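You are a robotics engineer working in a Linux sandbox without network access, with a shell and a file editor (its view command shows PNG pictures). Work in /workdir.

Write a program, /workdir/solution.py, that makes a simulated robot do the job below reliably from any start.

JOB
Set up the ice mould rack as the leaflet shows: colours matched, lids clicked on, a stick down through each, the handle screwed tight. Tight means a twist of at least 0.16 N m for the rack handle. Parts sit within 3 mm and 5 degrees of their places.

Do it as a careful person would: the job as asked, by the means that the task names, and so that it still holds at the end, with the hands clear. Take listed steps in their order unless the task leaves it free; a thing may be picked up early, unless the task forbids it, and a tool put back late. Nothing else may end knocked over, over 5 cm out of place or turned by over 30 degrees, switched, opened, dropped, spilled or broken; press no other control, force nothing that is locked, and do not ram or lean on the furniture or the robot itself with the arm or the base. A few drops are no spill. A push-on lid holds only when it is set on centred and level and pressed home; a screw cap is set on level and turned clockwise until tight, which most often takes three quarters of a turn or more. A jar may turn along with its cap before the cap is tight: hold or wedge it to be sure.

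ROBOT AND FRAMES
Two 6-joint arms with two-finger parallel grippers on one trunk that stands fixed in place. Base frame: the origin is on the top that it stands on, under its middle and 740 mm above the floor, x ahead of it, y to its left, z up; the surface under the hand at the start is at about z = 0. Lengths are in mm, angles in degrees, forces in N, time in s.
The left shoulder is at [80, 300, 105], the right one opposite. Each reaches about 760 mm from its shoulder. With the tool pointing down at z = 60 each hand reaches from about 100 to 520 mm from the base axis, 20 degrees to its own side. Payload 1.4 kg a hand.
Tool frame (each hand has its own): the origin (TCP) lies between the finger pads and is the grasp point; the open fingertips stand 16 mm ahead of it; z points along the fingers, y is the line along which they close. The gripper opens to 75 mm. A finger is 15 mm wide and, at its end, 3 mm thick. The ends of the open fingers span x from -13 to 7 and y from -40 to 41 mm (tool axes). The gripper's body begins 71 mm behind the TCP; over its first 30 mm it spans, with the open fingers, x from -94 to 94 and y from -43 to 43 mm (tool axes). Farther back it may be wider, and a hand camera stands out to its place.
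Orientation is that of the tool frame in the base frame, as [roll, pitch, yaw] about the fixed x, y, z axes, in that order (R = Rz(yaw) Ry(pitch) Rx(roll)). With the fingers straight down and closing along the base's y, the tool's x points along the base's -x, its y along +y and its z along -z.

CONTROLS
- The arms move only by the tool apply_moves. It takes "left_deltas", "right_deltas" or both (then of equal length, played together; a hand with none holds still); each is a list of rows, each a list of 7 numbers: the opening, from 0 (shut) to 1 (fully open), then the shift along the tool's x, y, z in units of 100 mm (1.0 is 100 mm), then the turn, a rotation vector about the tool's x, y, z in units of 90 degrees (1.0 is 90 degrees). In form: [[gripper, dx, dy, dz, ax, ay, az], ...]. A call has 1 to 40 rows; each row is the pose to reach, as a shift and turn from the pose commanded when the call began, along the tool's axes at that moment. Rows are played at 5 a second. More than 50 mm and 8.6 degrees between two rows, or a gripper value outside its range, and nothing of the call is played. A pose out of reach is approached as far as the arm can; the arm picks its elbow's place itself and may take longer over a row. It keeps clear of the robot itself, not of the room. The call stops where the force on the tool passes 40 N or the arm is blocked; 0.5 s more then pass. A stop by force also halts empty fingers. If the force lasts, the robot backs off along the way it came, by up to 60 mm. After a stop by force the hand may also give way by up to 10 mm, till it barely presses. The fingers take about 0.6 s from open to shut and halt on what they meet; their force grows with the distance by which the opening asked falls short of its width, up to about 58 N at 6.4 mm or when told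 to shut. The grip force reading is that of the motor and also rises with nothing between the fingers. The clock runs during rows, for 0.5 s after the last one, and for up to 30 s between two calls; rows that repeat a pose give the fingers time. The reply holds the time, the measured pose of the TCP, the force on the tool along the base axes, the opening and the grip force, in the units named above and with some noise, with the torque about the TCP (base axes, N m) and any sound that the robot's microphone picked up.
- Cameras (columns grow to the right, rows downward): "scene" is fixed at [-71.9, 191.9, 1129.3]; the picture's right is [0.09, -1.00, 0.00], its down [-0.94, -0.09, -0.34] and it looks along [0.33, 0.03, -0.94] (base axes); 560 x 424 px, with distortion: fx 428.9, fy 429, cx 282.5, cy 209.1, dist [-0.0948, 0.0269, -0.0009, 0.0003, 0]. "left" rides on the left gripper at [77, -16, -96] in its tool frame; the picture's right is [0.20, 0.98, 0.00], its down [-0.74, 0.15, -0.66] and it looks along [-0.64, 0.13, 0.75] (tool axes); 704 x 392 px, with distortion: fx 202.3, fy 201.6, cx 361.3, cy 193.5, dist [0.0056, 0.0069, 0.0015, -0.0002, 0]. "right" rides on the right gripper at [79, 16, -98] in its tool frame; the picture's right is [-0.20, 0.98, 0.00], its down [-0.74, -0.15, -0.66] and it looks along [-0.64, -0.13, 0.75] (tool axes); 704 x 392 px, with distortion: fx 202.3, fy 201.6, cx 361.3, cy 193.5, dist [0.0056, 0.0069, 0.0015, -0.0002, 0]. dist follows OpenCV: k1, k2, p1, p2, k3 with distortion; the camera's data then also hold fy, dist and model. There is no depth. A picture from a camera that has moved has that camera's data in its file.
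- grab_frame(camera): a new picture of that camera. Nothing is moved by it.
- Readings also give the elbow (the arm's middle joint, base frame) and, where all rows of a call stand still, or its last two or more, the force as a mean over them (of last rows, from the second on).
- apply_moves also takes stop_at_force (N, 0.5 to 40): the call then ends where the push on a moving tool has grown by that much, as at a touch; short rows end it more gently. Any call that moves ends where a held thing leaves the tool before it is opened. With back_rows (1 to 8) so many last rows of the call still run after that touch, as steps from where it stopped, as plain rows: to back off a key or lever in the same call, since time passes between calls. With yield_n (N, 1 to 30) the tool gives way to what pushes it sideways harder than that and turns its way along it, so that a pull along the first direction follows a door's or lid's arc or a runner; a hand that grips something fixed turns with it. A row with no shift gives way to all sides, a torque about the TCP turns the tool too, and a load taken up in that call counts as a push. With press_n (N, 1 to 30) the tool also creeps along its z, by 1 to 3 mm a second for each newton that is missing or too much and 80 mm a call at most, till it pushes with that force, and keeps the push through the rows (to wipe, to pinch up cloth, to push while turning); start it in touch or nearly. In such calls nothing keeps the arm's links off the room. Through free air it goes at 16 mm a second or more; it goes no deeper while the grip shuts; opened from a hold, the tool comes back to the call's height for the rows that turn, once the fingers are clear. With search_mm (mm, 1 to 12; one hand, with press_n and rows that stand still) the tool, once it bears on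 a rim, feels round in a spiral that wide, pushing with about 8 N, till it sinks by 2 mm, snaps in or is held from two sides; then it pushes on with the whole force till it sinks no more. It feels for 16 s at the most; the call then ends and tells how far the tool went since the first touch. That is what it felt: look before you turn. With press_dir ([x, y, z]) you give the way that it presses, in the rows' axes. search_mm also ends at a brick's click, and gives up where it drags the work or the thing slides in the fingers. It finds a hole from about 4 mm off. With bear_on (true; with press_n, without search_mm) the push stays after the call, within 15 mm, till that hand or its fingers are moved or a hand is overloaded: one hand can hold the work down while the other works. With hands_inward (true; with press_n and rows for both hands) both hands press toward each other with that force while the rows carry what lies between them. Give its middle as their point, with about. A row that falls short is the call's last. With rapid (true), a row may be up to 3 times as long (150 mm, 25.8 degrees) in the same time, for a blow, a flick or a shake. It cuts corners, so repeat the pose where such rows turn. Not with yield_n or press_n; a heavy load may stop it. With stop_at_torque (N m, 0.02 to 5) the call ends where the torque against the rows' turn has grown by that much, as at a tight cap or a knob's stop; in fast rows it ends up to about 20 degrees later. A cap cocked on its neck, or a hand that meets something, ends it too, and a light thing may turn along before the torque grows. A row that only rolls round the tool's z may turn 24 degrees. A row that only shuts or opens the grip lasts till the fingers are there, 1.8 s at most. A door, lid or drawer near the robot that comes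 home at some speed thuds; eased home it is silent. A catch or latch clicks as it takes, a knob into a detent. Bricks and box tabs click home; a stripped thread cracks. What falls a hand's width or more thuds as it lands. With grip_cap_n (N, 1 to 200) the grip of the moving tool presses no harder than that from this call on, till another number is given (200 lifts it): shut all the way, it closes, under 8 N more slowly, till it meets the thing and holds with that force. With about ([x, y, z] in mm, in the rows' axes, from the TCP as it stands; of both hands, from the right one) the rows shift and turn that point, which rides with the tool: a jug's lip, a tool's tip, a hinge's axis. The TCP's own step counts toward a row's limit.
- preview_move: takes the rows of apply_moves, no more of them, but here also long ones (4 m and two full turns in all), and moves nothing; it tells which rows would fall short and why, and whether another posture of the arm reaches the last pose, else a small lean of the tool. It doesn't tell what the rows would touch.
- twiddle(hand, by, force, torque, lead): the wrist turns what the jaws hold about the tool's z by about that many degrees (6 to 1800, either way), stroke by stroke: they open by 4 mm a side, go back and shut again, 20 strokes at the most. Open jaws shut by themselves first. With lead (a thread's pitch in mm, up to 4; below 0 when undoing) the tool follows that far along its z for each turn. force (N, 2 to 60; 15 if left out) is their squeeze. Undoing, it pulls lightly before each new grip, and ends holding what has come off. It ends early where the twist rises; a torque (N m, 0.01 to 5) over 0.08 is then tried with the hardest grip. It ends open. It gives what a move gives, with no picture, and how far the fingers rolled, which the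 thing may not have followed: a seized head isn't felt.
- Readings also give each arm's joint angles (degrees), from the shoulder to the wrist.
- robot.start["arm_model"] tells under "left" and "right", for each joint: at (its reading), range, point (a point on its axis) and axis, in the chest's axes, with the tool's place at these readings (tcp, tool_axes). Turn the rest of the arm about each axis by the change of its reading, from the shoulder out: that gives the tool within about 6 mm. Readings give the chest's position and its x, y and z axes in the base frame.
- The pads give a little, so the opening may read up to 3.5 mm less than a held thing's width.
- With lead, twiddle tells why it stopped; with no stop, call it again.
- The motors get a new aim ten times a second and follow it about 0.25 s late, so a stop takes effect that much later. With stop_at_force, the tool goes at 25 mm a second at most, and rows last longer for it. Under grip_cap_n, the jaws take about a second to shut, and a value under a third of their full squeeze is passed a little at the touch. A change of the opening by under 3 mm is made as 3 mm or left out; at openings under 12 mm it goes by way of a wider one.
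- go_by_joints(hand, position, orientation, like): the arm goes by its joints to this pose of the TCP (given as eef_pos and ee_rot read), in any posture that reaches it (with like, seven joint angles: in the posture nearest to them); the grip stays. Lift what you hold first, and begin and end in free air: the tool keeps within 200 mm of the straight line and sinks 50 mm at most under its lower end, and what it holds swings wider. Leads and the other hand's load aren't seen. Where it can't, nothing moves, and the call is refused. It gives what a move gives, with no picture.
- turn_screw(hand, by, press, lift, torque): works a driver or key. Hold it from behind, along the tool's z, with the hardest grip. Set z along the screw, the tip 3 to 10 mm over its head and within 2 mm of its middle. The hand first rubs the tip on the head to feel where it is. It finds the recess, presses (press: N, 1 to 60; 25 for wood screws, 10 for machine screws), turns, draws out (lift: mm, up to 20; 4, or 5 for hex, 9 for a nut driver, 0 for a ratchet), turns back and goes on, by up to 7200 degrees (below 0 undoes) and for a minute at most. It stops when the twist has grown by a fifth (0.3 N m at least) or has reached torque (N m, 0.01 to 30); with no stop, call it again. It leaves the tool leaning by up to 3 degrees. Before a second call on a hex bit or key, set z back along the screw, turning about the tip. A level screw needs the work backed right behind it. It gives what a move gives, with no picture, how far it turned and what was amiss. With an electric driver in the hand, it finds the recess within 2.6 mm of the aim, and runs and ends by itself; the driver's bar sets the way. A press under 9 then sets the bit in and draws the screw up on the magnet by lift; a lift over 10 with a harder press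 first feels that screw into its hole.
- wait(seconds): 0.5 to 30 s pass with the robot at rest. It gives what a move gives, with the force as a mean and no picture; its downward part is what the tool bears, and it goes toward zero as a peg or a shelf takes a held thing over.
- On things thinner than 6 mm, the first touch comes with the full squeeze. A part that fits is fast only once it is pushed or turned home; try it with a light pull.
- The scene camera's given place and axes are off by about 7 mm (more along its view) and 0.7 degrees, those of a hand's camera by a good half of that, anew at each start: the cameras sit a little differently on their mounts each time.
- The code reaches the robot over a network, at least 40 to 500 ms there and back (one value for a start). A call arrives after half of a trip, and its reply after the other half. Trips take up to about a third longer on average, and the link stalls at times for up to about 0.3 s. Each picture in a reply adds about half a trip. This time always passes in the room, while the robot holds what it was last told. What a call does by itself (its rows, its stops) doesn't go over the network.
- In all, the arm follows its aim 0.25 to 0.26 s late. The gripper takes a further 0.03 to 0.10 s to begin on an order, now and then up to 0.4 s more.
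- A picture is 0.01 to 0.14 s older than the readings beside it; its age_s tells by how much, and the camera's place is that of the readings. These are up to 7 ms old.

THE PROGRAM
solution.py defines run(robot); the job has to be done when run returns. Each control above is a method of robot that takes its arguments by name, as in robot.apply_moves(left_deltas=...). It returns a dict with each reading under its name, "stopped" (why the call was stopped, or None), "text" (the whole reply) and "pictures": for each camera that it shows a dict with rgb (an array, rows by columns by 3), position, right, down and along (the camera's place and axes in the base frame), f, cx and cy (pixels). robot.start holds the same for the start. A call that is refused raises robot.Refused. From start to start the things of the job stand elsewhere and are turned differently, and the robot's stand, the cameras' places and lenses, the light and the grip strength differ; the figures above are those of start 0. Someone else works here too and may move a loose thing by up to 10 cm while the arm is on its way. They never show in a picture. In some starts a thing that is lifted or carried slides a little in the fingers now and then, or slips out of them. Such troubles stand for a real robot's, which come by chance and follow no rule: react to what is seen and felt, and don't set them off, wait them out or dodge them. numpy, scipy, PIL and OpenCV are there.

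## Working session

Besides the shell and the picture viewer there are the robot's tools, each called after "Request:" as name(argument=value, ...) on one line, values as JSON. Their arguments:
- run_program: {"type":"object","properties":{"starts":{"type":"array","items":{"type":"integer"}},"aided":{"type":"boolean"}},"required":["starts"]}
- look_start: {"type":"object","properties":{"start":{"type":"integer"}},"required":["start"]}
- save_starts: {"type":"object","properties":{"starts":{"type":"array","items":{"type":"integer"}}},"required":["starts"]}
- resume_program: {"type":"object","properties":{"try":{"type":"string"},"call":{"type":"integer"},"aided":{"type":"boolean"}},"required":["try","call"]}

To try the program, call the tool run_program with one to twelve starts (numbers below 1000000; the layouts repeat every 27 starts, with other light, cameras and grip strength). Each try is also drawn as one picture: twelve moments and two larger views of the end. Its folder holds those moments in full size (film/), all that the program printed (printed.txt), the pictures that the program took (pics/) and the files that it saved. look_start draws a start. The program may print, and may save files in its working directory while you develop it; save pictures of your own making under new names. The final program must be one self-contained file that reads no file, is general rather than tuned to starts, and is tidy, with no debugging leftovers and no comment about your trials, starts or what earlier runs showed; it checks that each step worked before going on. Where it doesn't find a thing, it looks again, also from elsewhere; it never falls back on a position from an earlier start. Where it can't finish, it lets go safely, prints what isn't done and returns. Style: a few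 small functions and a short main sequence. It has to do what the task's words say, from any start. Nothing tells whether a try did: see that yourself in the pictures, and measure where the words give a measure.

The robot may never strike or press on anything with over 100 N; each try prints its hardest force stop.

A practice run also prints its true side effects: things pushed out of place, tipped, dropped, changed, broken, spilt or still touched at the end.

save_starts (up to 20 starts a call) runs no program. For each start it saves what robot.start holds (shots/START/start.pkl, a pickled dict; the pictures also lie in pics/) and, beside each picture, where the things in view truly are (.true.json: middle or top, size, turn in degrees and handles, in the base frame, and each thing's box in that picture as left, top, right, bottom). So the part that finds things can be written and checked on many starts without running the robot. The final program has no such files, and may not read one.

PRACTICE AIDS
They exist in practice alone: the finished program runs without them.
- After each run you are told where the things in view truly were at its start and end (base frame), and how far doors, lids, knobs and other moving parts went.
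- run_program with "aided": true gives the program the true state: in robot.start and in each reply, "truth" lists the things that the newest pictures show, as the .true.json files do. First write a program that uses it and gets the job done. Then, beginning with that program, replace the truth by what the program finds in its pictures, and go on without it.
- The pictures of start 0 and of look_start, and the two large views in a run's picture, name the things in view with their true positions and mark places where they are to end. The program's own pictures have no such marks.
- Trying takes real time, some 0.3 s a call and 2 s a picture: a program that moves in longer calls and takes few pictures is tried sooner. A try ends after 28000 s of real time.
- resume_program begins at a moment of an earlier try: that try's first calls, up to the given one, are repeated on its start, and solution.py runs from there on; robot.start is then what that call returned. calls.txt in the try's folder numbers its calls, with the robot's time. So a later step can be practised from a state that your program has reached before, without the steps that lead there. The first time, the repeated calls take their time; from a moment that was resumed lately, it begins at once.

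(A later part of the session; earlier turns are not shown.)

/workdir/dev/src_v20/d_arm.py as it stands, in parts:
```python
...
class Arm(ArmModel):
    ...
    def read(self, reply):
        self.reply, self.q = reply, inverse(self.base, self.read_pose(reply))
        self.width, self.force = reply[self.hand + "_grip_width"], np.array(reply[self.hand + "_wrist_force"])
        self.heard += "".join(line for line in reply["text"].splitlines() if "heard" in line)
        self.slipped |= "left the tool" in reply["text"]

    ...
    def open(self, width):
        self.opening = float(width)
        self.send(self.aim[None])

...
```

```bash
cd /workdir/dev; sed -n 146,215p ../runs/055_start285/out.txt | cut -c1-200
```

```text
[316 496 57] choose purple lid [116.7  47.   11.5] 1.04 left 9 0
[318 500 57] check purple lid [116.7  45.8  13.2] 1.58 0.86
[318 500 57] choose purple lid [116.6  46.2  14. ] 1.16 left 9 0
[321 502 57] hover purple lid [ 0.6  0.9  0.8  0.6 -0.4 -1. ] 0.90
[324 507 57] shut 18.60 20 [ 0.3 -0.5 -2.  -0.1 -0.1  0.2] [-0.6 -0.6  2.3]
[328 512 57] rack [-0.6 -0.1 -0.  -0.   0.   0.1] 0.91
[328 512 57] in hand [-2.1  0.5  0.2 -0.  -1.1  0. ] 0.82
[328 512 57] deliver purple lid 0 [ 4.2 12.5 97.6 72.2  0.5  6. ]
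[330 514 57] in hand [-0.6 -0.   2.   0.4 -0.8 -0.1] 0.67
[330 514 58] rack near [-0.5  0.4 -0.   0.   0.  -0.1] 0.90
[330 514 58] truly [334.6 325.4 104. ] 
[337 524 58] hooked [ 2.8 -1.   3. ] [1.8 0.8 4.6] [-5. -2.  8. 19. 25. 21. 10. -0.]
[343 529 58] pressed [ 3.1 -2.4 -4.6] [-2.2  1.4 35.2]
[344 530 58]    >> apply_moves None heard: snap
[344 530 58] TROUBLE the purple lid did not go in
[347 533 58] rack [ 0.2 -0.9 -0.   0.   0.  -0.3] 0.90
[347 533 58] in hand [ 1.3 -0.6 -4.4  0.   2.4 -0.1] 0.81
[347 533 58] deliver purple lid 0 [ 4.  11.3 99.3 70.   0.7  6.3]
[350 536 58] in hand [ 0.2 -0.  -0.3  0.3 -0.  -0.1] 0.78
[350 536 58] rack near [-0.2  2.5 -0.   0.   0.   0.2] 0.83
[350 536 58] truly [333.7 320.1 117.7] 
[361 555 58] hooked [-8.1 -6.8 34. ] [ 0.3 -1.  35.7] [-2.  1. 11. 22. 28. 24. 14.  3.]
[361 555 58] pressed [-8.1 -6.8 34. ] [ 0.3 -1.  35.7]
[362 556 58] TROUBLE the purple lid did not go in
[366 560 58] rack [ 0.2 -2.4 -0.   0.   0.  -0.1] 0.86
[366 560 58] in hand [ 0.2 -0.1 -0.8 -0.2  0.5 -0. ] 0.89
[366 560 58] deliver purple lid 0 [ 4.  10.9 99.9 69.3  0.8  6.3]
[369 564 58] in hand [-0.1 -0.   0.6  0.1  0.2  0. ] 0.81
[369 564 58] rack near [ 0.2  3.1 -0.   0.   0.   0.2] 0.83
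[369 564 58] truly [323.3 312.3 118.2] 
[377 575 59]    >> apply_moves stopped in row 9 (left hand): the force on the tool passed its limit at 41 N (the readings are from after the stop); the commanded pose is now the measured one stopped i
[377 575 59] TROUBLE stopped in row 9 (left hand): the force on the tool passed its limit at 41 N (the readings are from after the stop); the commanded pose is now the measured one
[381 580 59] rack [ 0.4 -2.5  0.   0.   0.   0. ] 0.89
[381 580 59] in hand [-0.1 -0.  -0.2 -0.1 -0.2 -0. ] 0.88
[381 580 59] deliver purple lid 0 [ 4.1 11.  99.7 69.5  0.8  6.3]
[384 583 59] in hand [ 0.4 -0.1 -0.9 -0.1 -0.2  0. ] 0.81
[384 583 59] rack near [-0.4  1.2 -0.   0.   0.  -0. ] 0.93
[384 583 59] truly [343.6 323.  118.1] 
[395 601 59] hooked [ 4.   2.7 32.9] [-2.  -1.1 31.6] [-1.  2. 12. 23. 28. 25. 14.  4.]
[395 601 59] pressed [ 4.   2.7 32.9] [-2.  -1.1 31.6]
[396 602 59] TROUBLE the purple lid did not go in
[398 604 60] in hand [-0.3  0.   0.8  0.1 -0.3  0.1] 0.84
[398 604 62] deliver purple lid None [ 32.9  11.1 114.1  55.5   0.5  34.7]
[403 613 62] TROUBLE the arm did not get there
[405 614 63] in hand [-1.7  0.2 -0.1  0.1 -0.  -0. ] 0.88
[405 614 65] deliver purple lid None [ 29.6   5.5 120.7  54.5   0.2  76.4]
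[410 625 65] TROUBLE the arm did not get there
[412 626 67] in hand [ 0.1 -0.1 -0.1 -0.1 -0.6  0.1] 0.86
[412 626 69] deliver purple lid None [ 56.   27.5  91.4  62.4   0.6 -32.3]
[417 640 69] TROUBLE the arm did not get there
[419 641 71] in hand [-0.1 -0.   0.9 -0.4 -0.3 -0. ] 0.89
[419 641 72] deliver purple lid None [ 59.   21.7  99.9  59.5  -0.1 -74.2]
[425 653 72]    >> apply_moves stopped in row 4 (left hand): the force on the tool passed its limit at 40 N (the readings are from after the stop); the commanded pose is now the measured one stopped i
[425 653 72] TROUBLE stopped in row 4 (left hand): the force on the tool passed its limit at 40 N (the readings are from after the stop); the commanded pose is now the measured one
[427 654 74] in hand [-0.4 -0.1  1.3 -0.2 -0.9  0. ] 0.81
[427 654 76] deliver purple lid None [ 87.3   2.2 126.1  53.8  -0.8 -46. ]
[431 664 76] TROUBLE the arm did not get there
[433 665 78] in hand [ 0.1 -0.1  0.3 -0.1 -0.7  0. ] 0.78
[433 665 79] deliver purple lid None [ 81.    6.6 121.3  55.4  -0.3  -7.3]
[437 674 79] TROUBLE the arm did not get there
[439 675 81] in hand [ 0.  -0.  -2.  -0.2  2.3 -0. ] 0.89
[439 675 83] deliver purple lid None [51.8 28.6 89.5 62.7 -0.2  8.5]
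[444 686 83] TROUBLE the arm did not get there
[446 687 85] in hand [ 0.3  0.1 -0.8  0.1  0.3 -0. ] 0.86
[446 687 86] deliver purple lid None [ 39.1  12.3 112.7  55.6   0.   -4.1]
[450 696 86]    >> apply_moves stopped in row 4 (left hand): the force on the tool passed its limit at 40 N (the readings are from after the stop); the commanded pose is now the measured one stopped i
[450 696 86] TROUBLE stopped in row 4 (left hand): the force on the tool passed its limit at 40 N (the readings are from after the stop); the commanded pose is now the measured one
[474 749 89] gone green lid [ 143.9 -168.1   10. ] 0.00
[480 758 90] relocated green lid [ 494 -112    9] t1 0.97 | green lid [ 133 -174   19] t1 0.88
[481 766 90] GAVE UP
```

```bash
cd /workdir/dev; head -3 ../runs/055_start285/moves.txt | cut -c1-250; awk -F'[ \\[]+' '1' ../runs/055_start285/moves.txt | grep -n "" | sed -n '1,0p'; grep -E "^\[?(33[3-9]|34[0-6]) " ../runs/055_start285/moves.txt | cut -c1-260; grep -n -i "snap\|click" ../runs/055_start285/calls.txt | cut -c1-200; cat src/d_arm.py
```

```text
1 l 4 [386.  294.6 160.9] q [ 0.9 10.8  0.  83.6 73.3 89.9  0.2] F [ 0.3  0.4 -0.3] w 75.0
2 r 4 [ 385.4 -296.3  166.3] q [ 0.6 10.6  0.  82.7 74.2 90.   0.1] F [ 2.7 -0.1  0.8] w 75.0
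3 l 3 [385.9 294.5 160.9] q [ 1.  10.8  0.  83.7 73.3 90.1  0.3] F [1.5 1.1 1.1] w 0.0
1:1 l 4 [386.  294.6 160.9] q [ 0.9 10.8  0.  83.6 73.3 89.9  0.2] F [ 0.3  0.4 -0.3] w 75.0
333 l 3 [333.  313.9 118.3] q [  5.2  13.2   0.   93.3  77.8 104.5   4. ] F [-0.3 -0.1  0. ] w 19.5
334 l 3 [333.  314.8 106. ] q [  5.1  13.3   0.   95.9  75.  104.5   3.5] F [1.2 0.2 1.4] w 19.5
335 l 3 [333.8 322.3 105.7] q [  3.9  13.3   0.   96.1  74.5 104.7   2.1] F [ 1.1 -1.6 -0.2] w 19.5
336 l 3 [333.5 328.6 103.2] q [-4.4 13.1  0.  95.6 74.3 91.  -6.4] F [-3.2 -1.4 -0.8] w 19.5
337 l 2 [335.2 325.5 101.8] q [-3.8 13.   0.  95.8 73.7 90.9 -6. ] F [1.8 0.8 4.6] w 19.5
338 l 1 [335.7 325.5 101.4] q [-3.8 13.1  0.  95.8 73.6 90.9 -6. ] F [0.  0.2 8.4] w 19.5
339 l 1 [336.3 325.1 100.1] q [-3.9 13.3  0.  95.8 73.5 90.6 -6. ] F [ 0.7 -0.2 13. ] w 19.5
340 l 1 [336.7 324.6  99.7] q [-3.9 13.4  0.  95.8 73.4 90.5 -6. ] F [-2.1  0.  18.5] w 19.5
341 l 1 [337.  324.2  99.3] q [-3.8 13.5  0.  95.8 73.3 90.4 -6.1] F [-1.   0.5 25.6] w 19.5
342 l 1 [335.6 324.4  95.3] q [-3.8 14.1  0.  96.1 73.3 90.4 -6.2] F [-0.1  0.7 28.2] w 19.5
343 l 1 [336.1 324.6  94.4] q [-4.  14.5  0.  95.9 73.4 90.1 -6.6] F [-2.2  1.4 35.2] w 19.5
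344 l 4 [336.8 325.7 123.8] q [-4.  14.2  0.  89.5 79.9 90.4 -6.5] F [-1.  -0.4 -3. ] w 19.5
345 l 3 [337.  325.6 123.8] q [-4.  14.2  0.  89.5 79.9 90.4 -6.5] F [ 0.4  0.3 -0.9] w 19.5
346 l 4 [314.8 291.3 187.4] q [ 2.5  1.2  0.  88.2 83.7 90.9  0.2] F [0.2 1.2 0.2] w 19.5


# ---------------------------------------------------------------- moving

class Trouble(Exception):
    """A step has not worked."""


class NoWay(Trouble):
    """The arm cannot get to a pose."""


def steps(start, end, mm, degrees):
    """Joint angles from start (left out) to end, so close together that the tool moves by this much at most."""
    tools = forward(0, np.linspace(start, end, 9))
    shifts = np.linalg.norm(np.diff(tools[:, :3, 3], axis=0), axis=1)
    turns = np.degrees(np.linalg.norm(np.diff(tools[:, :3, :3], axis=0), axis=(1, 2))) / 2 ** 0.5
    return np.linspace(start, end, 2 + int(8 * max(shifts.max() / mm, turns.max() / degrees)))[1:]


def along(points, mm, degrees):
    return np.vstack([steps(start, end, mm, degrees) for start, end in zip(points, points[1:])])


class Arm(ArmModel):
    """One arm with its hand. Poses are true ones; joint angles are those that are read."""

    PLAY = np.array([0.2, 0.48, 0.4, 0.28, 0.28, 0.25])  # how far friction keeps each joint behind its aim
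    STIFFNESS = np.radians([80, 80, 80, 10, 10, 10]) * 1000  # N mm for each degree that a joint is off its aim

    def __init__(self, robot, hand):
        self.robot, self.hand, self.side = robot, hand, 1 if hand == "left" else -1
        start = self.read_pose(robot.start)
        super().__init__((60, 300 * self.side, 105), start, inv(start) @ camera_pose(robot.start["pictures"][hand]))
        self.heard, self.slipped = "", False
        self.read(robot.start)
        self.rest = self.joints_for(self.over(50 if hand == "left" else -25, 290, 230, 23))
        self.aim, self.trust, self.opening = self.q.copy(), np.ones(6), 75.0
        self.wood, self.casts = np.ones(1), []  # how warm the table has looked to its camera, and how the greys have
        self.held = self.grip = None  # the part in the fingers, and its pose in the tool's axes
        self.squeeze = 10

    def read_pose(self, reply):
        roll, pitch, yaw = reply[self.hand + "_ee_rot"]
        return pose(spin(Z, yaw) @ spin(Y, pitch) @ spin(X, roll), reply[self.hand + "_eef_pos"])

    def read(self, reply):
        self.reply, self.q = reply, inverse(self.base, self.read_pose(reply))
        self.width, self.force = reply[self.hand + "_grip_width"], np.array(reply[self.hand + "_wrist_force"])
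        self.heard += "".join(line for line in reply["text"].splitlines() if "heard" in line)
        self.slipped |= "left the tool" in reply["text"]

    @property
    def tool(self):
        return self.tool_at(self.q)

    @property
    def carried(self):
        return None if self.held is None else moved_balls(self.grip, self.held.balls)

    def look(self):
        if self.held:
            self.held.place = self.tool @ self.grip
        return View(self.robot.grab_frame(camera=self.hand)["pictures"][self.hand], self)

    def rows(self, aims):
        rows = [[self.opening / 75, *gap(forward(0, self.aim), T) / np.repeat([100, 90], 3)] for T in forward(0, aims)]
        return {self.hand + "_deltas": np.array(rows).tolist()}

    def barred(self, path):
        """Where a way leads close by the robot's body: how many of its postures the robot would take before it stops short, if it would."""
        if self.own_room(path, self.opening, self.carried).min() < 45:
            with suppress(self.robot.Refused):
                if short := re.search(r"row (\d+): the arm would meet", self.robot.preview_move(**self.rows(path[:40]))["text"]):
                    return int(short[1]) - 1
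        return None

    def send(self, aims, **options):
        """Plays rows that take the joints' aims through these angles."""
        for some in np.split(aims, range(40, len(aims), 40)):
            try:
                self.read(self.robot.apply_moves(**self.rows(some), **options))
            except self.robot.Refused as refusal:
                raise NoWay(refusal) from None
            self.aim = some[-1].copy()
            if self.reply["stopped"] or "short by" in self.reply["text"]:
                self.aim, self.trust = self.q.copy(), np.zeros(6)
                raise Trouble(self.reply["stopped"]) if self.reply["stopped"] else NoWay("the arm fell short")

    def follow(self, path, free=True):
        """Takes the joints through these angles, with their aims leading by the play."""
        lead, aims = np.clip(self.aim - self.q, -self.PLAY, self.PLAY), [self.aim]
        for last, q in zip([self.q, *path], path):
            lead = np.clip(lead + 8 * (q - last), -self.PLAY, self.PLAY)
            aims.append(q + lead)
        before = self.q
        self.send(along(aims, 40, 7.5))
        if free:
            settled = (abs(self.q - before) > 2) & (abs(lead) == self.PLAY)
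            self.aim -= settled * (1 - 0.8 * self.trust) * (self.aim - self.q - lead)
            self.trust[settled] = 1

    def straight(self, T, free=True, mm=12):
        """Takes the tool along a straight line to T."""
        step = gap(self.tool, T)
        count = 1 + int(max(np.linalg.norm(step[:3]) / mm, np.linalg.norm(step[3:]) / 6))
        path = self.joints_for(np.array([nudged(self.tool, step * part) for part in np.linspace(0, 1, count + 1)[1:]]))
        if slack(path).min() < -1:
            raise NoWay("the way is out of reach")
        self.follow(path, free)

    def settle(self, T, point=(0, 0, 0), within=1.0):
        """Corrects the joints till this point of the tool is where T has it."""
        goal = self.joints_for(T)
        for attempt in range(6):
            if np.linalg.norm(apply(self.tool, point) - apply(T, point)) < within * (1 + attempt / 8) and abs(goal - self.q).max() < 0.6:
                break
            beyond = np.where(abs(goal - self.q) > 0.1, goal + 0.8 * self.PLAY * np.sign(goal - self.q), self.q)
            self.send(along([self.aim, beyond, beyond, goal], 40, 7.5))
            self.aim += np.clip(0.5 * (self.q - goal), -0.2, 0.2)

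    def haul(self, T, newtons=30):
        """Takes the tool to T against a resistance, by leading the aims with what the joints lag, up to this force."""
        for _ in range(25):
            way = (T - self.tool)[:3, 3]
            if np.linalg.norm(way) < 3 or np.linalg.norm(self.force) > newtons:
                break
            goal = self.joints_for(shift(min(8 / np.linalg.norm(way) - 1, 0) * way) @ T)
            self.send(along([self.aim, self.aim + 0.8 * (goal - self.q)], 12, 3))
            log('   hauled', gap(self.tool, T), self.force)

    def loaded(self, q, point, newtons, twist=0.0):
        """The aims with which this point of the tool bears down so hard at q, and twists clockwise with so many N m."""
        tools = self.tool_at(q + 0.01 * np.eye(7, 6))
        lifts = apply(tools, [point])[:, 0, 2]
        turns = np.radians([rotvec(T[:3, :3] @ tools[6, :3, :3].T)[2] for T in tools[:6]])
        return q - (newtons * (lifts[:6] - lifts[6]) + 1000 * twist * turns) / np.radians(0.01) / self.STIFFNESS

    def push(self, point, newtons, twist=0.0):
        self.send(along([self.aim, self.loaded(self.q, point, newtons, twist)], 25, 5))

    def open(self, width):
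        self.opening = float(width)
        self.send(self.aim[None])

    def shut(self, newtons):
        self.opening, self.squeeze = 0.0, newtons
        for _ in range(2):
            with suppress(Trouble):
                return self.send(np.tile(self.aim, (3, 1)), grip_cap_n=newtons)

    def balls(self, q, opening, carried=None):
        """The hand, the forearm and what is carried, as rows of balls for each set of joint angles."""
        joints, tool = self.links_at(q)
        finger = FINGER + (0, opening / 2, 0, 0)
        hand = [CAMERA * (1, -self.side, 1, 1), BODY, finger, finger * (1, -1, 1, 1)] + ([] if carried is None else [carried])
        links = np.stack([joints[n] + (joints[n + 1] - joints[n]) * part for n, part in ((2, 0.5), (2, 0), (1, 0.75), (1, 0.5), (1, 0.25), (1, 0))], -2)
        return np.concatenate([moved_balls(tool, np.vstack(hand)), np.insert(links, 3, 45, -1)], -2)

    def own_room(self, q, opening, carried=None):
        """How far the hand and what it carries keep from where the robot stops it short of the mast, the arm's own base and its upper arm."""
        joints, tool = chain(self.base * Z, q)
        finger = GUARD[:3] + (0, opening / 2, 0, 0)
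        hand = [finger, finger * (1, -1, 1, 1), GUARD[3:] * (1, self.side, 1, 1)] + ([] if carried is None else [carried + (0, 0, 0, 22)])
        balls = moved_balls(tool, np.vstack(hand))
        centres, (shoulder, elbow) = balls[..., :3], joints[:2, ..., None, :]
        part = np.clip(((centres - shoulder) * (elbow - shoulder)).sum(-1, keepdims=True) / UPPER ** 2, 0, 1)
        upper = np.linalg.norm(centres - shoulder - part * (elbow - shoulder), axis=-1) - 30 + 33 * part[..., 0]
        foot, post, mast = (np.linalg.norm(centres - np.clip(centres, middle - corner, middle + corner), axis=-1)
                            for middle, corner in np.array([(0 * Z, (21, 86, 54)), (0 * Z, 51 * Z), (self.base * (-1, -1, 0), 30 * Z)]))
        return (np.min([upper, foot, post - 25, mast - 50], 0) - balls[..., 3]).min(-1)

    def room(self, q, obstacles, opening, carried=None):
        return np.minimum(obstacles.clearance(self.balls(q, opening, carried)), self.own_room(q, opening, carried) - 5)

    def solids(self):
        """The arm at rest, as the other one has to mind it."""
        joints, tool = self.links_at(self.rest)
        links = [link_solid(start, end, 48) for start, end in zip(joints, joints[1:])]
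        base = [(shift(*self.base[:2], 0), solid) for solid in ((0, 0, 52, 52, 0, 70), (0, 0, 46, 46, 70, 150))]
        return links + base + [(tool, (85, 35, 25, 25, -200, -55)), (tool, (30, 40, 25, 5, -55, 18))]

    def over(self, azimuth, radius, z, tilt=0.0, roll=0.0, side=0.0):
        """A tool pose, told from the arm's own base."""
        return pose(leaning(azimuth, tilt, roll, side), (*self.base[:2], z) + spin(Z, azimuth) @ (radius * X))

    def waypoints(self, ends):
        """Postures that lift the hand from both ends of a way, and high ones between them."""
        lifted = [shift(T[:3, 3] + rise * Z - back * T[:3, 2]) @ pose(spin(spin(Z, q[0]) @ Y, -lean) @ T[:3, :3]) for q, T in zip(ends, self.tool_at(ends))
                  for rise, back in ((25, 0), (0, 35), (55, 0), (20, 60), (90, 0), (130, 0)) for lean in (0, 12, 24)]
        high = [np.r_[q[0], self.joints_for(self.over(0, radius, 235, tilt))[1:5], q[5]]
                for q in np.linspace(*ends, 4) for radius, tilt in ((210, 18), (290, 24), (420, 42))]
        return np.vstack([self.joints_for(np.array(lifted)), high])

    def route(self, goal, obstacles, wary):
        """Joint angles to pass on a way to the goal, or None. Where wary, the way keeps well clear of the obstacles; else more ways are tried."""
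        carried, opening = self.carried, max(self.width, self.opening)
        ends = np.array([self.q, goal])
        rooms, places = self.room(ends, obstacles, opening, carried), forward(0, ends)[:, :3, 3]

        def clear(q):
            away = np.linalg.norm(forward(0, q)[:, None, :3, 3] - places, axis=-1)
            needed = (np.minimum(rooms, 6) - 1.5 + (0.08 if wary else 0.04) * away).min(1)
            return self.room(q, obstacles, opening, carried) >= np.minimum(needed, 14 if wary else 8)
        nodes = self.waypoints(ends)
        if not wary:
            nodes = np.r_[nodes, nodes + DICE.normal(0, 8, nodes.shape), nodes + DICE.normal(0, 20, nodes.shape)]
        nodes = np.r_[ends, nodes[(slack(nodes) > 1.5) & clear(nodes)]]
        lengths = np.linalg.norm((nodes[:, None] - nodes) * (1, 1, 1, 0.7, 0.7, 0.4), axis=-1) + 3
        proven, refusals = np.zeros(lengths.shape, bool), 0
        for _ in range(700):
            ahead, path = dijkstra(lengths, indices=1, return_predecessors=True)[1], [0]
            while path[-1] > 1 or len(path) == 1:
                path.append(ahead[path[-1]])
            if path[-1] != 1 or refusals > 15:
                return None
            for a, b in zip(path, path[1:]):
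                q = steps(nodes[a], nodes[b], 14, 6)
                proven[a, b] = proven[a, b] or all(clear(q[n::3]).all() for n in range(min(3, len(q))))
                if not proven[a, b]:
                    break
            else:
                legs = [np.r_[steps(nodes[a], nodes[b], 30, 6.5), nodes[[b]]] for a, b in zip(path, path[1:])]
                if (taken := self.barred(np.vstack(legs))) is None:
                    return list(np.vstack(legs))
                leg, refusals = (np.cumsum([len(leg) for leg in legs]) <= taken).sum(), refusals + 1
                a, b = path[leg:leg + 2]
                log('barred', taken, leg, len(legs))
            lengths[a, b] = lengths[b, a] = np.inf
        return None

    def travel(self, T, obstacles):
        """Takes the tool to T through free air."""
        goal = self.joints_for(T)
        path = slack(goal) > 0 and (self.route(goal, obstacles, True) or self.route(goal, obstacles, False))
        if not path:
            raise NoWay("there is no clear way")
        self.follow(path)
        if abs(self.q - goal).max() > 1.5:
            self.send(np.tile(self.aim, (3, 1)))
        if abs(gap(self.tool, T) / np.repeat([20, 5], 3)).max() > 1:
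            raise NoWay("the arm did not get there")
```

```bash
cd /workdir/runs; python3 - <<'EOF'
import re,glob,numpy as np
res={}
for f in sorted(glob.glob('04[0-9]_*/out.txt')+glob.glob('05[0-9]_*/out.txt')):
    L=open(f).read().splitlines()
    v=[]
    for i,l in enumerate(L):
        if ' pressed ' in l:
            m=re.findall(r'\[([^\]]*)\]',l)
            off=[float(x) for x in m[1].split()]; F=[float(x) for x in m[2].split()]
            ok=any('eased' in x for x in L[i+1:i+3])
            v.append((F[2],off[2],ok))
    if v: res[f]=v
allv=np.array([x for v in res.values() for x in v])
ok=allv[:,2]>0
print(len(allv), ok.sum())
print(np.histogram(allv[ok,0],bins=range(-5,50,5)))
for f,v in res.items():
    if max(x[0] for x in v)>29 or not all(x[2] for x in v): print(f[:13],' '.join(f"{a:.0f}/{b:.0f}{'' if c else 'X'}" for a,b,c in v))
EOF
```

```text
819 533
(array([  0,   0,   0,  62, 263, 193,  15,   0,   0,   0]), array([-5,  0,  5, 10, 15, 20, 25, 30, 35, 40, 45]))
041_start156/ 21/-1X 18/-2X 20/-1X 17/-1X 20/-0X 18/-2X
041_start157/ 23/-5X 25/-4X 11/-0X 22/-3X 18/-2X 14/-2X
041_start158/ 18/-6X 24/-3X 20/-0X 23/-2X 23/-3X 24/-4X
041_start159/ 24/-4X 19/-0X 28/-5X 20/-5X 23/-4X 19/-2X
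041_start160/ 22/-4X 22/-4X 17/-1X 19/-3X 22/-5X 12/-1X
041_start161/ 18/-2X 18/-3X 19/-2X 18/-1X 12/0X 21/-6X
041_start162/ 15/-1X 23/-2X 23/-3X 19/-2X 13/1X 24/-2X
041_start163/ 19/-0X 11/-2X 5/7X 7/8X 4/7X 19/0X 24/-3X 26/-4X 18/-1X
041_start164/ 22/-4X 17/-1X 21/-4X 17/-3X 18/-2X 20/-2X
041_start165/ 25/-3X 20/-3X 19/-3X 13/-1X 21/-3X 19/-2X
041_start167/ 26/-4X 19/-1X 17/-0X 18/-3X 25/-4X 24/-4X
042_start168/ 13/-0X 18/-3X 20/-0X 23/-3X 19/-3X 13/-2X
042_start169/ 21/-2X 18/-2X 18/-0X 14/-2X 27/-5X 18/-2X
042_start170/ 26/-3X 23/-2X 21/-3X 17/-1X 13/-1X 6/7X 4/6X 23/-11X
042_start171/ 29/-4X 22/-2X 23/-3X 24/-4X 24/-10X 19/-1X
042_start172/ 19/-2X 24/-2X 18/-2X 26/-1X 23/-3X 21/-2X
042_start173/ 18/-1X 23/-1X 17/-1X 24/-3X 23/-5X 16/-0X
042_start174/ 18/-3X 16/-1X 16/-2X 21/-7X 18/-3X 18/-3X
042_start175/ 12/1X 19/0X 18/-1X 18/-2X 16/0X 24/-3X
042_start176/ 16/-2X 16/-7X 14/-3X 18/-8X 36/-30X 36/-30X 33/-30X 36/-30X 37/-30X 36/-30X 35/-30X
042_start177/ 20/-1X 13/-0X 26/-7X 18/-1X 13/1X 14/-1X
042_start178/ 10/0X 20/-1X 23/-6X 10/1X 13/-2X 20/0X
042_start179/ 12/1X 18/0X 24/-4X 27/-5X 12/-1X 23/-2X
043_start180/ 23/-3X 17/-1X 23/-0X 23/-3X 18/-1X 9/6X 19/-3X
043_start181/ 12/-2X 23/-2X 18/-1X 17/-2X 23/-4X 14/-1X
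043_start182/ 6/4X 8/4X 6/4X 6/4X 6/4X 23/-0X 26/-4X 17/-1X 26/-4X 23/-3X 18/-2X
043_start183/ 18/-1X 23/-2X 24/-3X 22/-4X 12/0X 23/-1X
043_start184/ 18/-2X 23/-2X 22/-3X 18/-2X 22/-7X 17/-1X
043_start185/ 19/-2X 13/0X 17/-0X 18/-1X 18/-3X 24/-4X
043_start186/ 19/-2X 12/0X 18/-0X 24/-4X 18/-1X 18/0X
043_start187/ 28/-8X 12/-0X 22/-10X 18/-2X 23/-4X 24/-2X
043_start188/ 18/-1X 22/-3X 19/0X 24/-3X 27/-7X 16/-1X
043_start189/ 18/-1X 18/1X 24/-4X 14/-0X 20/0X 19/-1X
043_start190/ 23/-2X 17/-0X 22/-3X 19/-5X 24/-4X 12/-1X
043_start191/ 18/-2X 18/-4X 11/-1X 21/-4X 22/-5X 22/-3X
044_start195/ 23/-2 18/-3 18/-1 18/-1 7/6X 18/-4 20/-2
044_start196/ 34/-7X 18/-1 17/-2 20/-0 21/-4 23/-8 18/-2
044_start198/ 17/-0 18/0 22/-4 17/-2 2/8X 4/8X 20/-6 19/-2
044_start201/ 23/-2 18/-3 12/-1 4/7X 18/-4 16/-3 16/-3
044_start202/ 10/7X 22/-3 19/0 17/-1 19/-1 18/-1 18/-1
044_start203/ 20/-2 22/-10 20/-2 19/-4 2/6X 25/-9 22/-4
045_start193/ 19/-2 12/9X 18/-1 17/-0 17/-0 13/8X 23/-3 17/-2
045_start202/ 29/-3 24/-1 18/-1 18/-1 22/-2 21/-0
045_start206/ 18/-2 17/-1 20/-2 17/-1 3/10X 22/-7 13/-1
048_start215/ 19/-2 20/-1 24/-2 10/7X 17/-0 17/-2 17/0
048_start222/ 26/-1X 18/-3X 11/0X 14/-2X 24/-2X 15/-2X
049_start224/ 25/-2 16/-1 19/-0 18/-1 3/8X 18/-5 18/-2
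049_start230/ 18/-2 20/-6 17/-4 19/-8 2/6X 4/7X 16/-6 20/-2
050_start238/ 19/-1X 15/-0X 25/-4X 12/0X 18/-2X 18/-4X
050_start241/ 22/-4 19/-2 19/-1 19/-3 5/-1X 18/35X 1/6X
050_start244/ 20/0 18/0 18/-2 22/-1 7/5X 13/-2 19/-2
051_start250/ 35/-8X 21/-1 24/-3 24/-2 23/-9 12/-1 25/-3
051_start252/ 23/-2 18/0 17/-1 17/-2 4/8X 24/-13 18/-2
051_start254/ 24/-2 18/0 16/-1 6/5X 6/5X 20/-3 17/-3 25/-3
051_start257/ 23/-2X 36/-8X 14/-2X 23/-10X 23/-10X 5/6X 4/6X 5/6X 23/-3X 17/0X
053_start278/ 25/-2 12/1 22/-3 18/-1 17/-6 9/6X 19/-1
053_start279/ 17/-0 16/-0 17/-1 24/-5 3/6X 5/6X 19/-6 18/-1
053_start282/ 17/-0 22/-6 21/-4 -1/8X 18/-4 22/-4 13/-1
055_start284/ 17/-1X 18/-7X 17/-4X 24/-11X 3/5X 18/-6X 4/8X 24/-9X
055_start285/ 25/-3 12/1 35/-5X 36/34X 32/33X
055_start287/ 19/-2 19/-6 12/9X 24/-1 18/-1 20/-4 19/-2
```

```bash
cd /workdir/runs; ls 055_start293 | head -20; ls 055_start293/film | head; cat 055_start293/printed.txt; grep -n "hooked\|pressed\|eased\|PLACED.*lid\|deliver.*lid\|in hand\|shut" 055_start293/out.txt | sed -n 19,62p | cut -c1-170
```

```text
calls.txt
cp106.pkl
cp108.pkl
cp132.pkl
cp134.pkl
cp158.pkl
cp160.pkl
cp184.pkl
cp186.pkl
cp209.pkl
cp218.pkl
cp220.pkl
cp245.pkl
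cp247.pkl
cp273.pkl
cp275.pkl
cp300.pkl
cp302.pkl
cp333.pkl
cp335.pkl
00_0s.png
01_43s.png
02_84s.png
03_127s.png
04_207s.png
05_290s.png
06_448s.png
07_615s.png
08_805s.png
09_944s.png
The rack is set up.
115:[253 386 45] shut 11.40 11.50 [-0.2  0.6 -2.4 -0.1 -0.2 -0.3] [0.2 0.7 1.2]
117:[256 390 45] in hand [-0.1  0.3 -2.8  0.4  1.6  0. ] 0.92
118:[256 390 45] deliver orange lid 2 [-17.7   2.5 108.7  66.6  -2.   68.5]
119:[258 391 45] in hand [ 0.6 -0.1 -1.2  0.5 -0.3 -0. ] 0.92
122:[263 398 45] hooked [0.9 0.2 2. ] [1.6 0.  3.7] [ 3.  8. 18. 28. 31. 25. 14.  6.]
124:[266 400 45] pressed [-0.4 -0.1 -0.9] [ 0.1  0.  16.1]
125:[268 402 45] eased [ 1.5  0.1 -3.1  0.3  0.1  0.2] [-0.8 -0.4 -1.7]
126:[273 407 45] PLACED orange lid 2 [ 0.4 -0.6  1.   0.1 -0.1  0. ] 0.80 
131:[281 424 47] shut 11.70 11.50 [-0.6  0.5 -0.7 -0.1  0.1 -0.1] [-1.1  0.3  4.7]
133:[284 427 47] in hand [ 3.7  0.2 -2.8  0.7 -1.5  0.1] 0.87
134:[284 427 47] deliver green lid 4 [-32.5  10.9  99.7  68.2   0.8  53. ]
135:[286 429 47] in hand [ 0.3  0.  -0.4  0.6 -0.1  0. ] 0.70
138:[291 436 47] hooked [-0.8  0.9  2.2] [-0.5 -1.1  4.1] [ 1.  9. 21. 30. 30. 20.  9.  1.]
140:[293 437 47] pressed [-2.2 -1.1 -0.7] [-1.8  0.1 11.9]
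141:[295 439 47] eased [-0.4 -1.8 -2.5  0.3  0.3  0.3] [ 1.7 -1.  -1.3]
142:[300 444 47] PLACED green lid 4 [-1.4  1.   1.6  0.5 -0.1  0. ] 0.85 
147:[311 460 49] shut 18.60 20 [ 1.   0.5  0.4 -0.3  0.1  0. ] [-0.6  0.   0.8]
149:[314 466 49] in hand [-2.5  0.3 -1.1 -0.3  2.8 -0.1] 0.59
150:[314 466 49] deliver orange lid 3 [-12.1 -12.3 121.7  66.6  -0.4 -16. ]
151:[316 468 49] in hand [ 1.1 -0.4 -2.2  0.   0.9 -0.1] 0.45
154:[322 476 49] hooked [-1.6 -0.2  2. ] [-0.9  0.5  5.6] [ 9. 13. 19. 24. 26. 21. 14. 10.]
156:[326 479 49] pressed [-1.5  1.5 -0.6] [ 0.4 -0.2 22.8]
157:[328 481 49] eased [ 1.3  1.4 -4.6  0.2 -0.2 -0. ] [-1.3  0.8 -1.1]
158:[333 485 49] PLACED orange lid 3 [ 1.5  0.3  0.5  0.3 -0.1  0. ] 0.71 
163:[340 498 50] shut 11.40 11.50 [-0.9  1.2 -2.9 -0.2  0.1 -0.1] [ 1.3 -2.7  1. ]
165:[343 504 50] in hand [ 0.6  0.3 -2.9  0.5 -0.3 -0.2] 0.78
166:[343 504 50] deliver green lid 5 [-37.1 -12.2 121.2  63.4  -8.1  48.4]
167:[345 506 50] in hand [ 0.4  0.1 -0.7  0.6 -0.7 -0.1] 0.82
170:[350 512 50] hooked [-0.3  0.1  2.7] [ 0.3 -1.9  4.2] [10. 15. 24. 30. 29. 22. 14. 10.]
172:[353 514 50] pressed [-1.8  0.2  0. ] [ 0.  -0.4 18.4]
173:[355 516 50] eased [ 0.1 -0.8 -3.5  0.2  0.3  0.1] [-1.2  0.6 -2.1]
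174:[360 521 50] PLACED green lid 5 [ 0.2 -0.   1.8  0.5  0.4 -0. ] 0.89 
179:[370 534 51] shut 11.40 11.50 [-1.2 -0.2 -2.6 -0.3 -0.3  0.1] [-0.6  1.6  0.7]
181:[373 542 51] in hand [-0.6 -0.1 -2.1 -0.5  0.7  0. ] 0.82
182:[373 542 51] deliver purple lid 1 [ 22.  -17.9 126.3  69.8  -0.5 -72.3]
183:[375 544 51] in hand [ 0.3 -0.  -0.9  0.   0.5 -0. ] 0.68
186:[382 554 52] hooked [0.  0.1 2.1] [0.3 0.8 4.2] [ 5.  7. 12. 17. 21. 19. 13.  7.]
188:[385 556 52] pressed [-1.   2.3 -0.7] [ 0.3 -0.8 16.1]
189:[387 558 52] eased [-0.1 -0.2 -4.6  0.   0.1  0. ] [ 1.6  0.1 -1.3]
190:[392 563 52] PLACED purple lid 1 [-0.9  1.1  1.5  0.   0.  -0. ] 0.88 
202:[425 639 68] shut 11.40 11.50 [-1.1 -0.3  0.2 -0.   0.3 -0.3] [-3.3 -1.3  0.3]
203:[427 640 70] in hand [ 0.2  0.6  0.1  0.1 -0.9 -0.1] 0.86
204:[427 640 72] deliver purple lid None [ 79.3   9.6 115.9  34.3   4.7  -8.4]
210:[446 676 73] shut 11.40 11.50 [-0.4  1.  -2.9 -0.2 -0.2  0. ] [-0.1  1.1  1.2]
```

```bash
cd /workdir/runs; grep -h -A1 "inspect" 055_*/out.txt | grep "tip off" | awk '{print $NF}' | sort -n | awk '{a[NR]=$1} END{print NR, a[int(NR/2)], a[int(NR*0.9)], a[NR-2], a[NR-1], a[NR]}'; grep -c upright 055_*/out.txt; grep -h "inspect" 055_*/out.txt | awk '{print $6,$7,$8}' | sort -k2 -n | head
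```

```text
66 1.00 2.02 2.29 2.46 3.04
055_start283/out.txt:0
055_start284/out.txt:0
055_start285/out.txt:0
055_start286/out.txt:0
055_start287/out.txt:0
055_start288/out.txt:0
055_start289/out.txt:0
055_start290/out.txt:0
055_start291/out.txt:0
055_start292/out.txt:0
055_start293/out.txt:0
055_start294/out.txt:0
3 0.74 0.74
3 0.77 0.76
3 0.77 0.76
3 0.77 0.77
3 0.77 0.78
3 0.78 0.77
3 0.78 0.79
3 0.78 0.79
3 0.78 0.79
3 0.79 0.79
```

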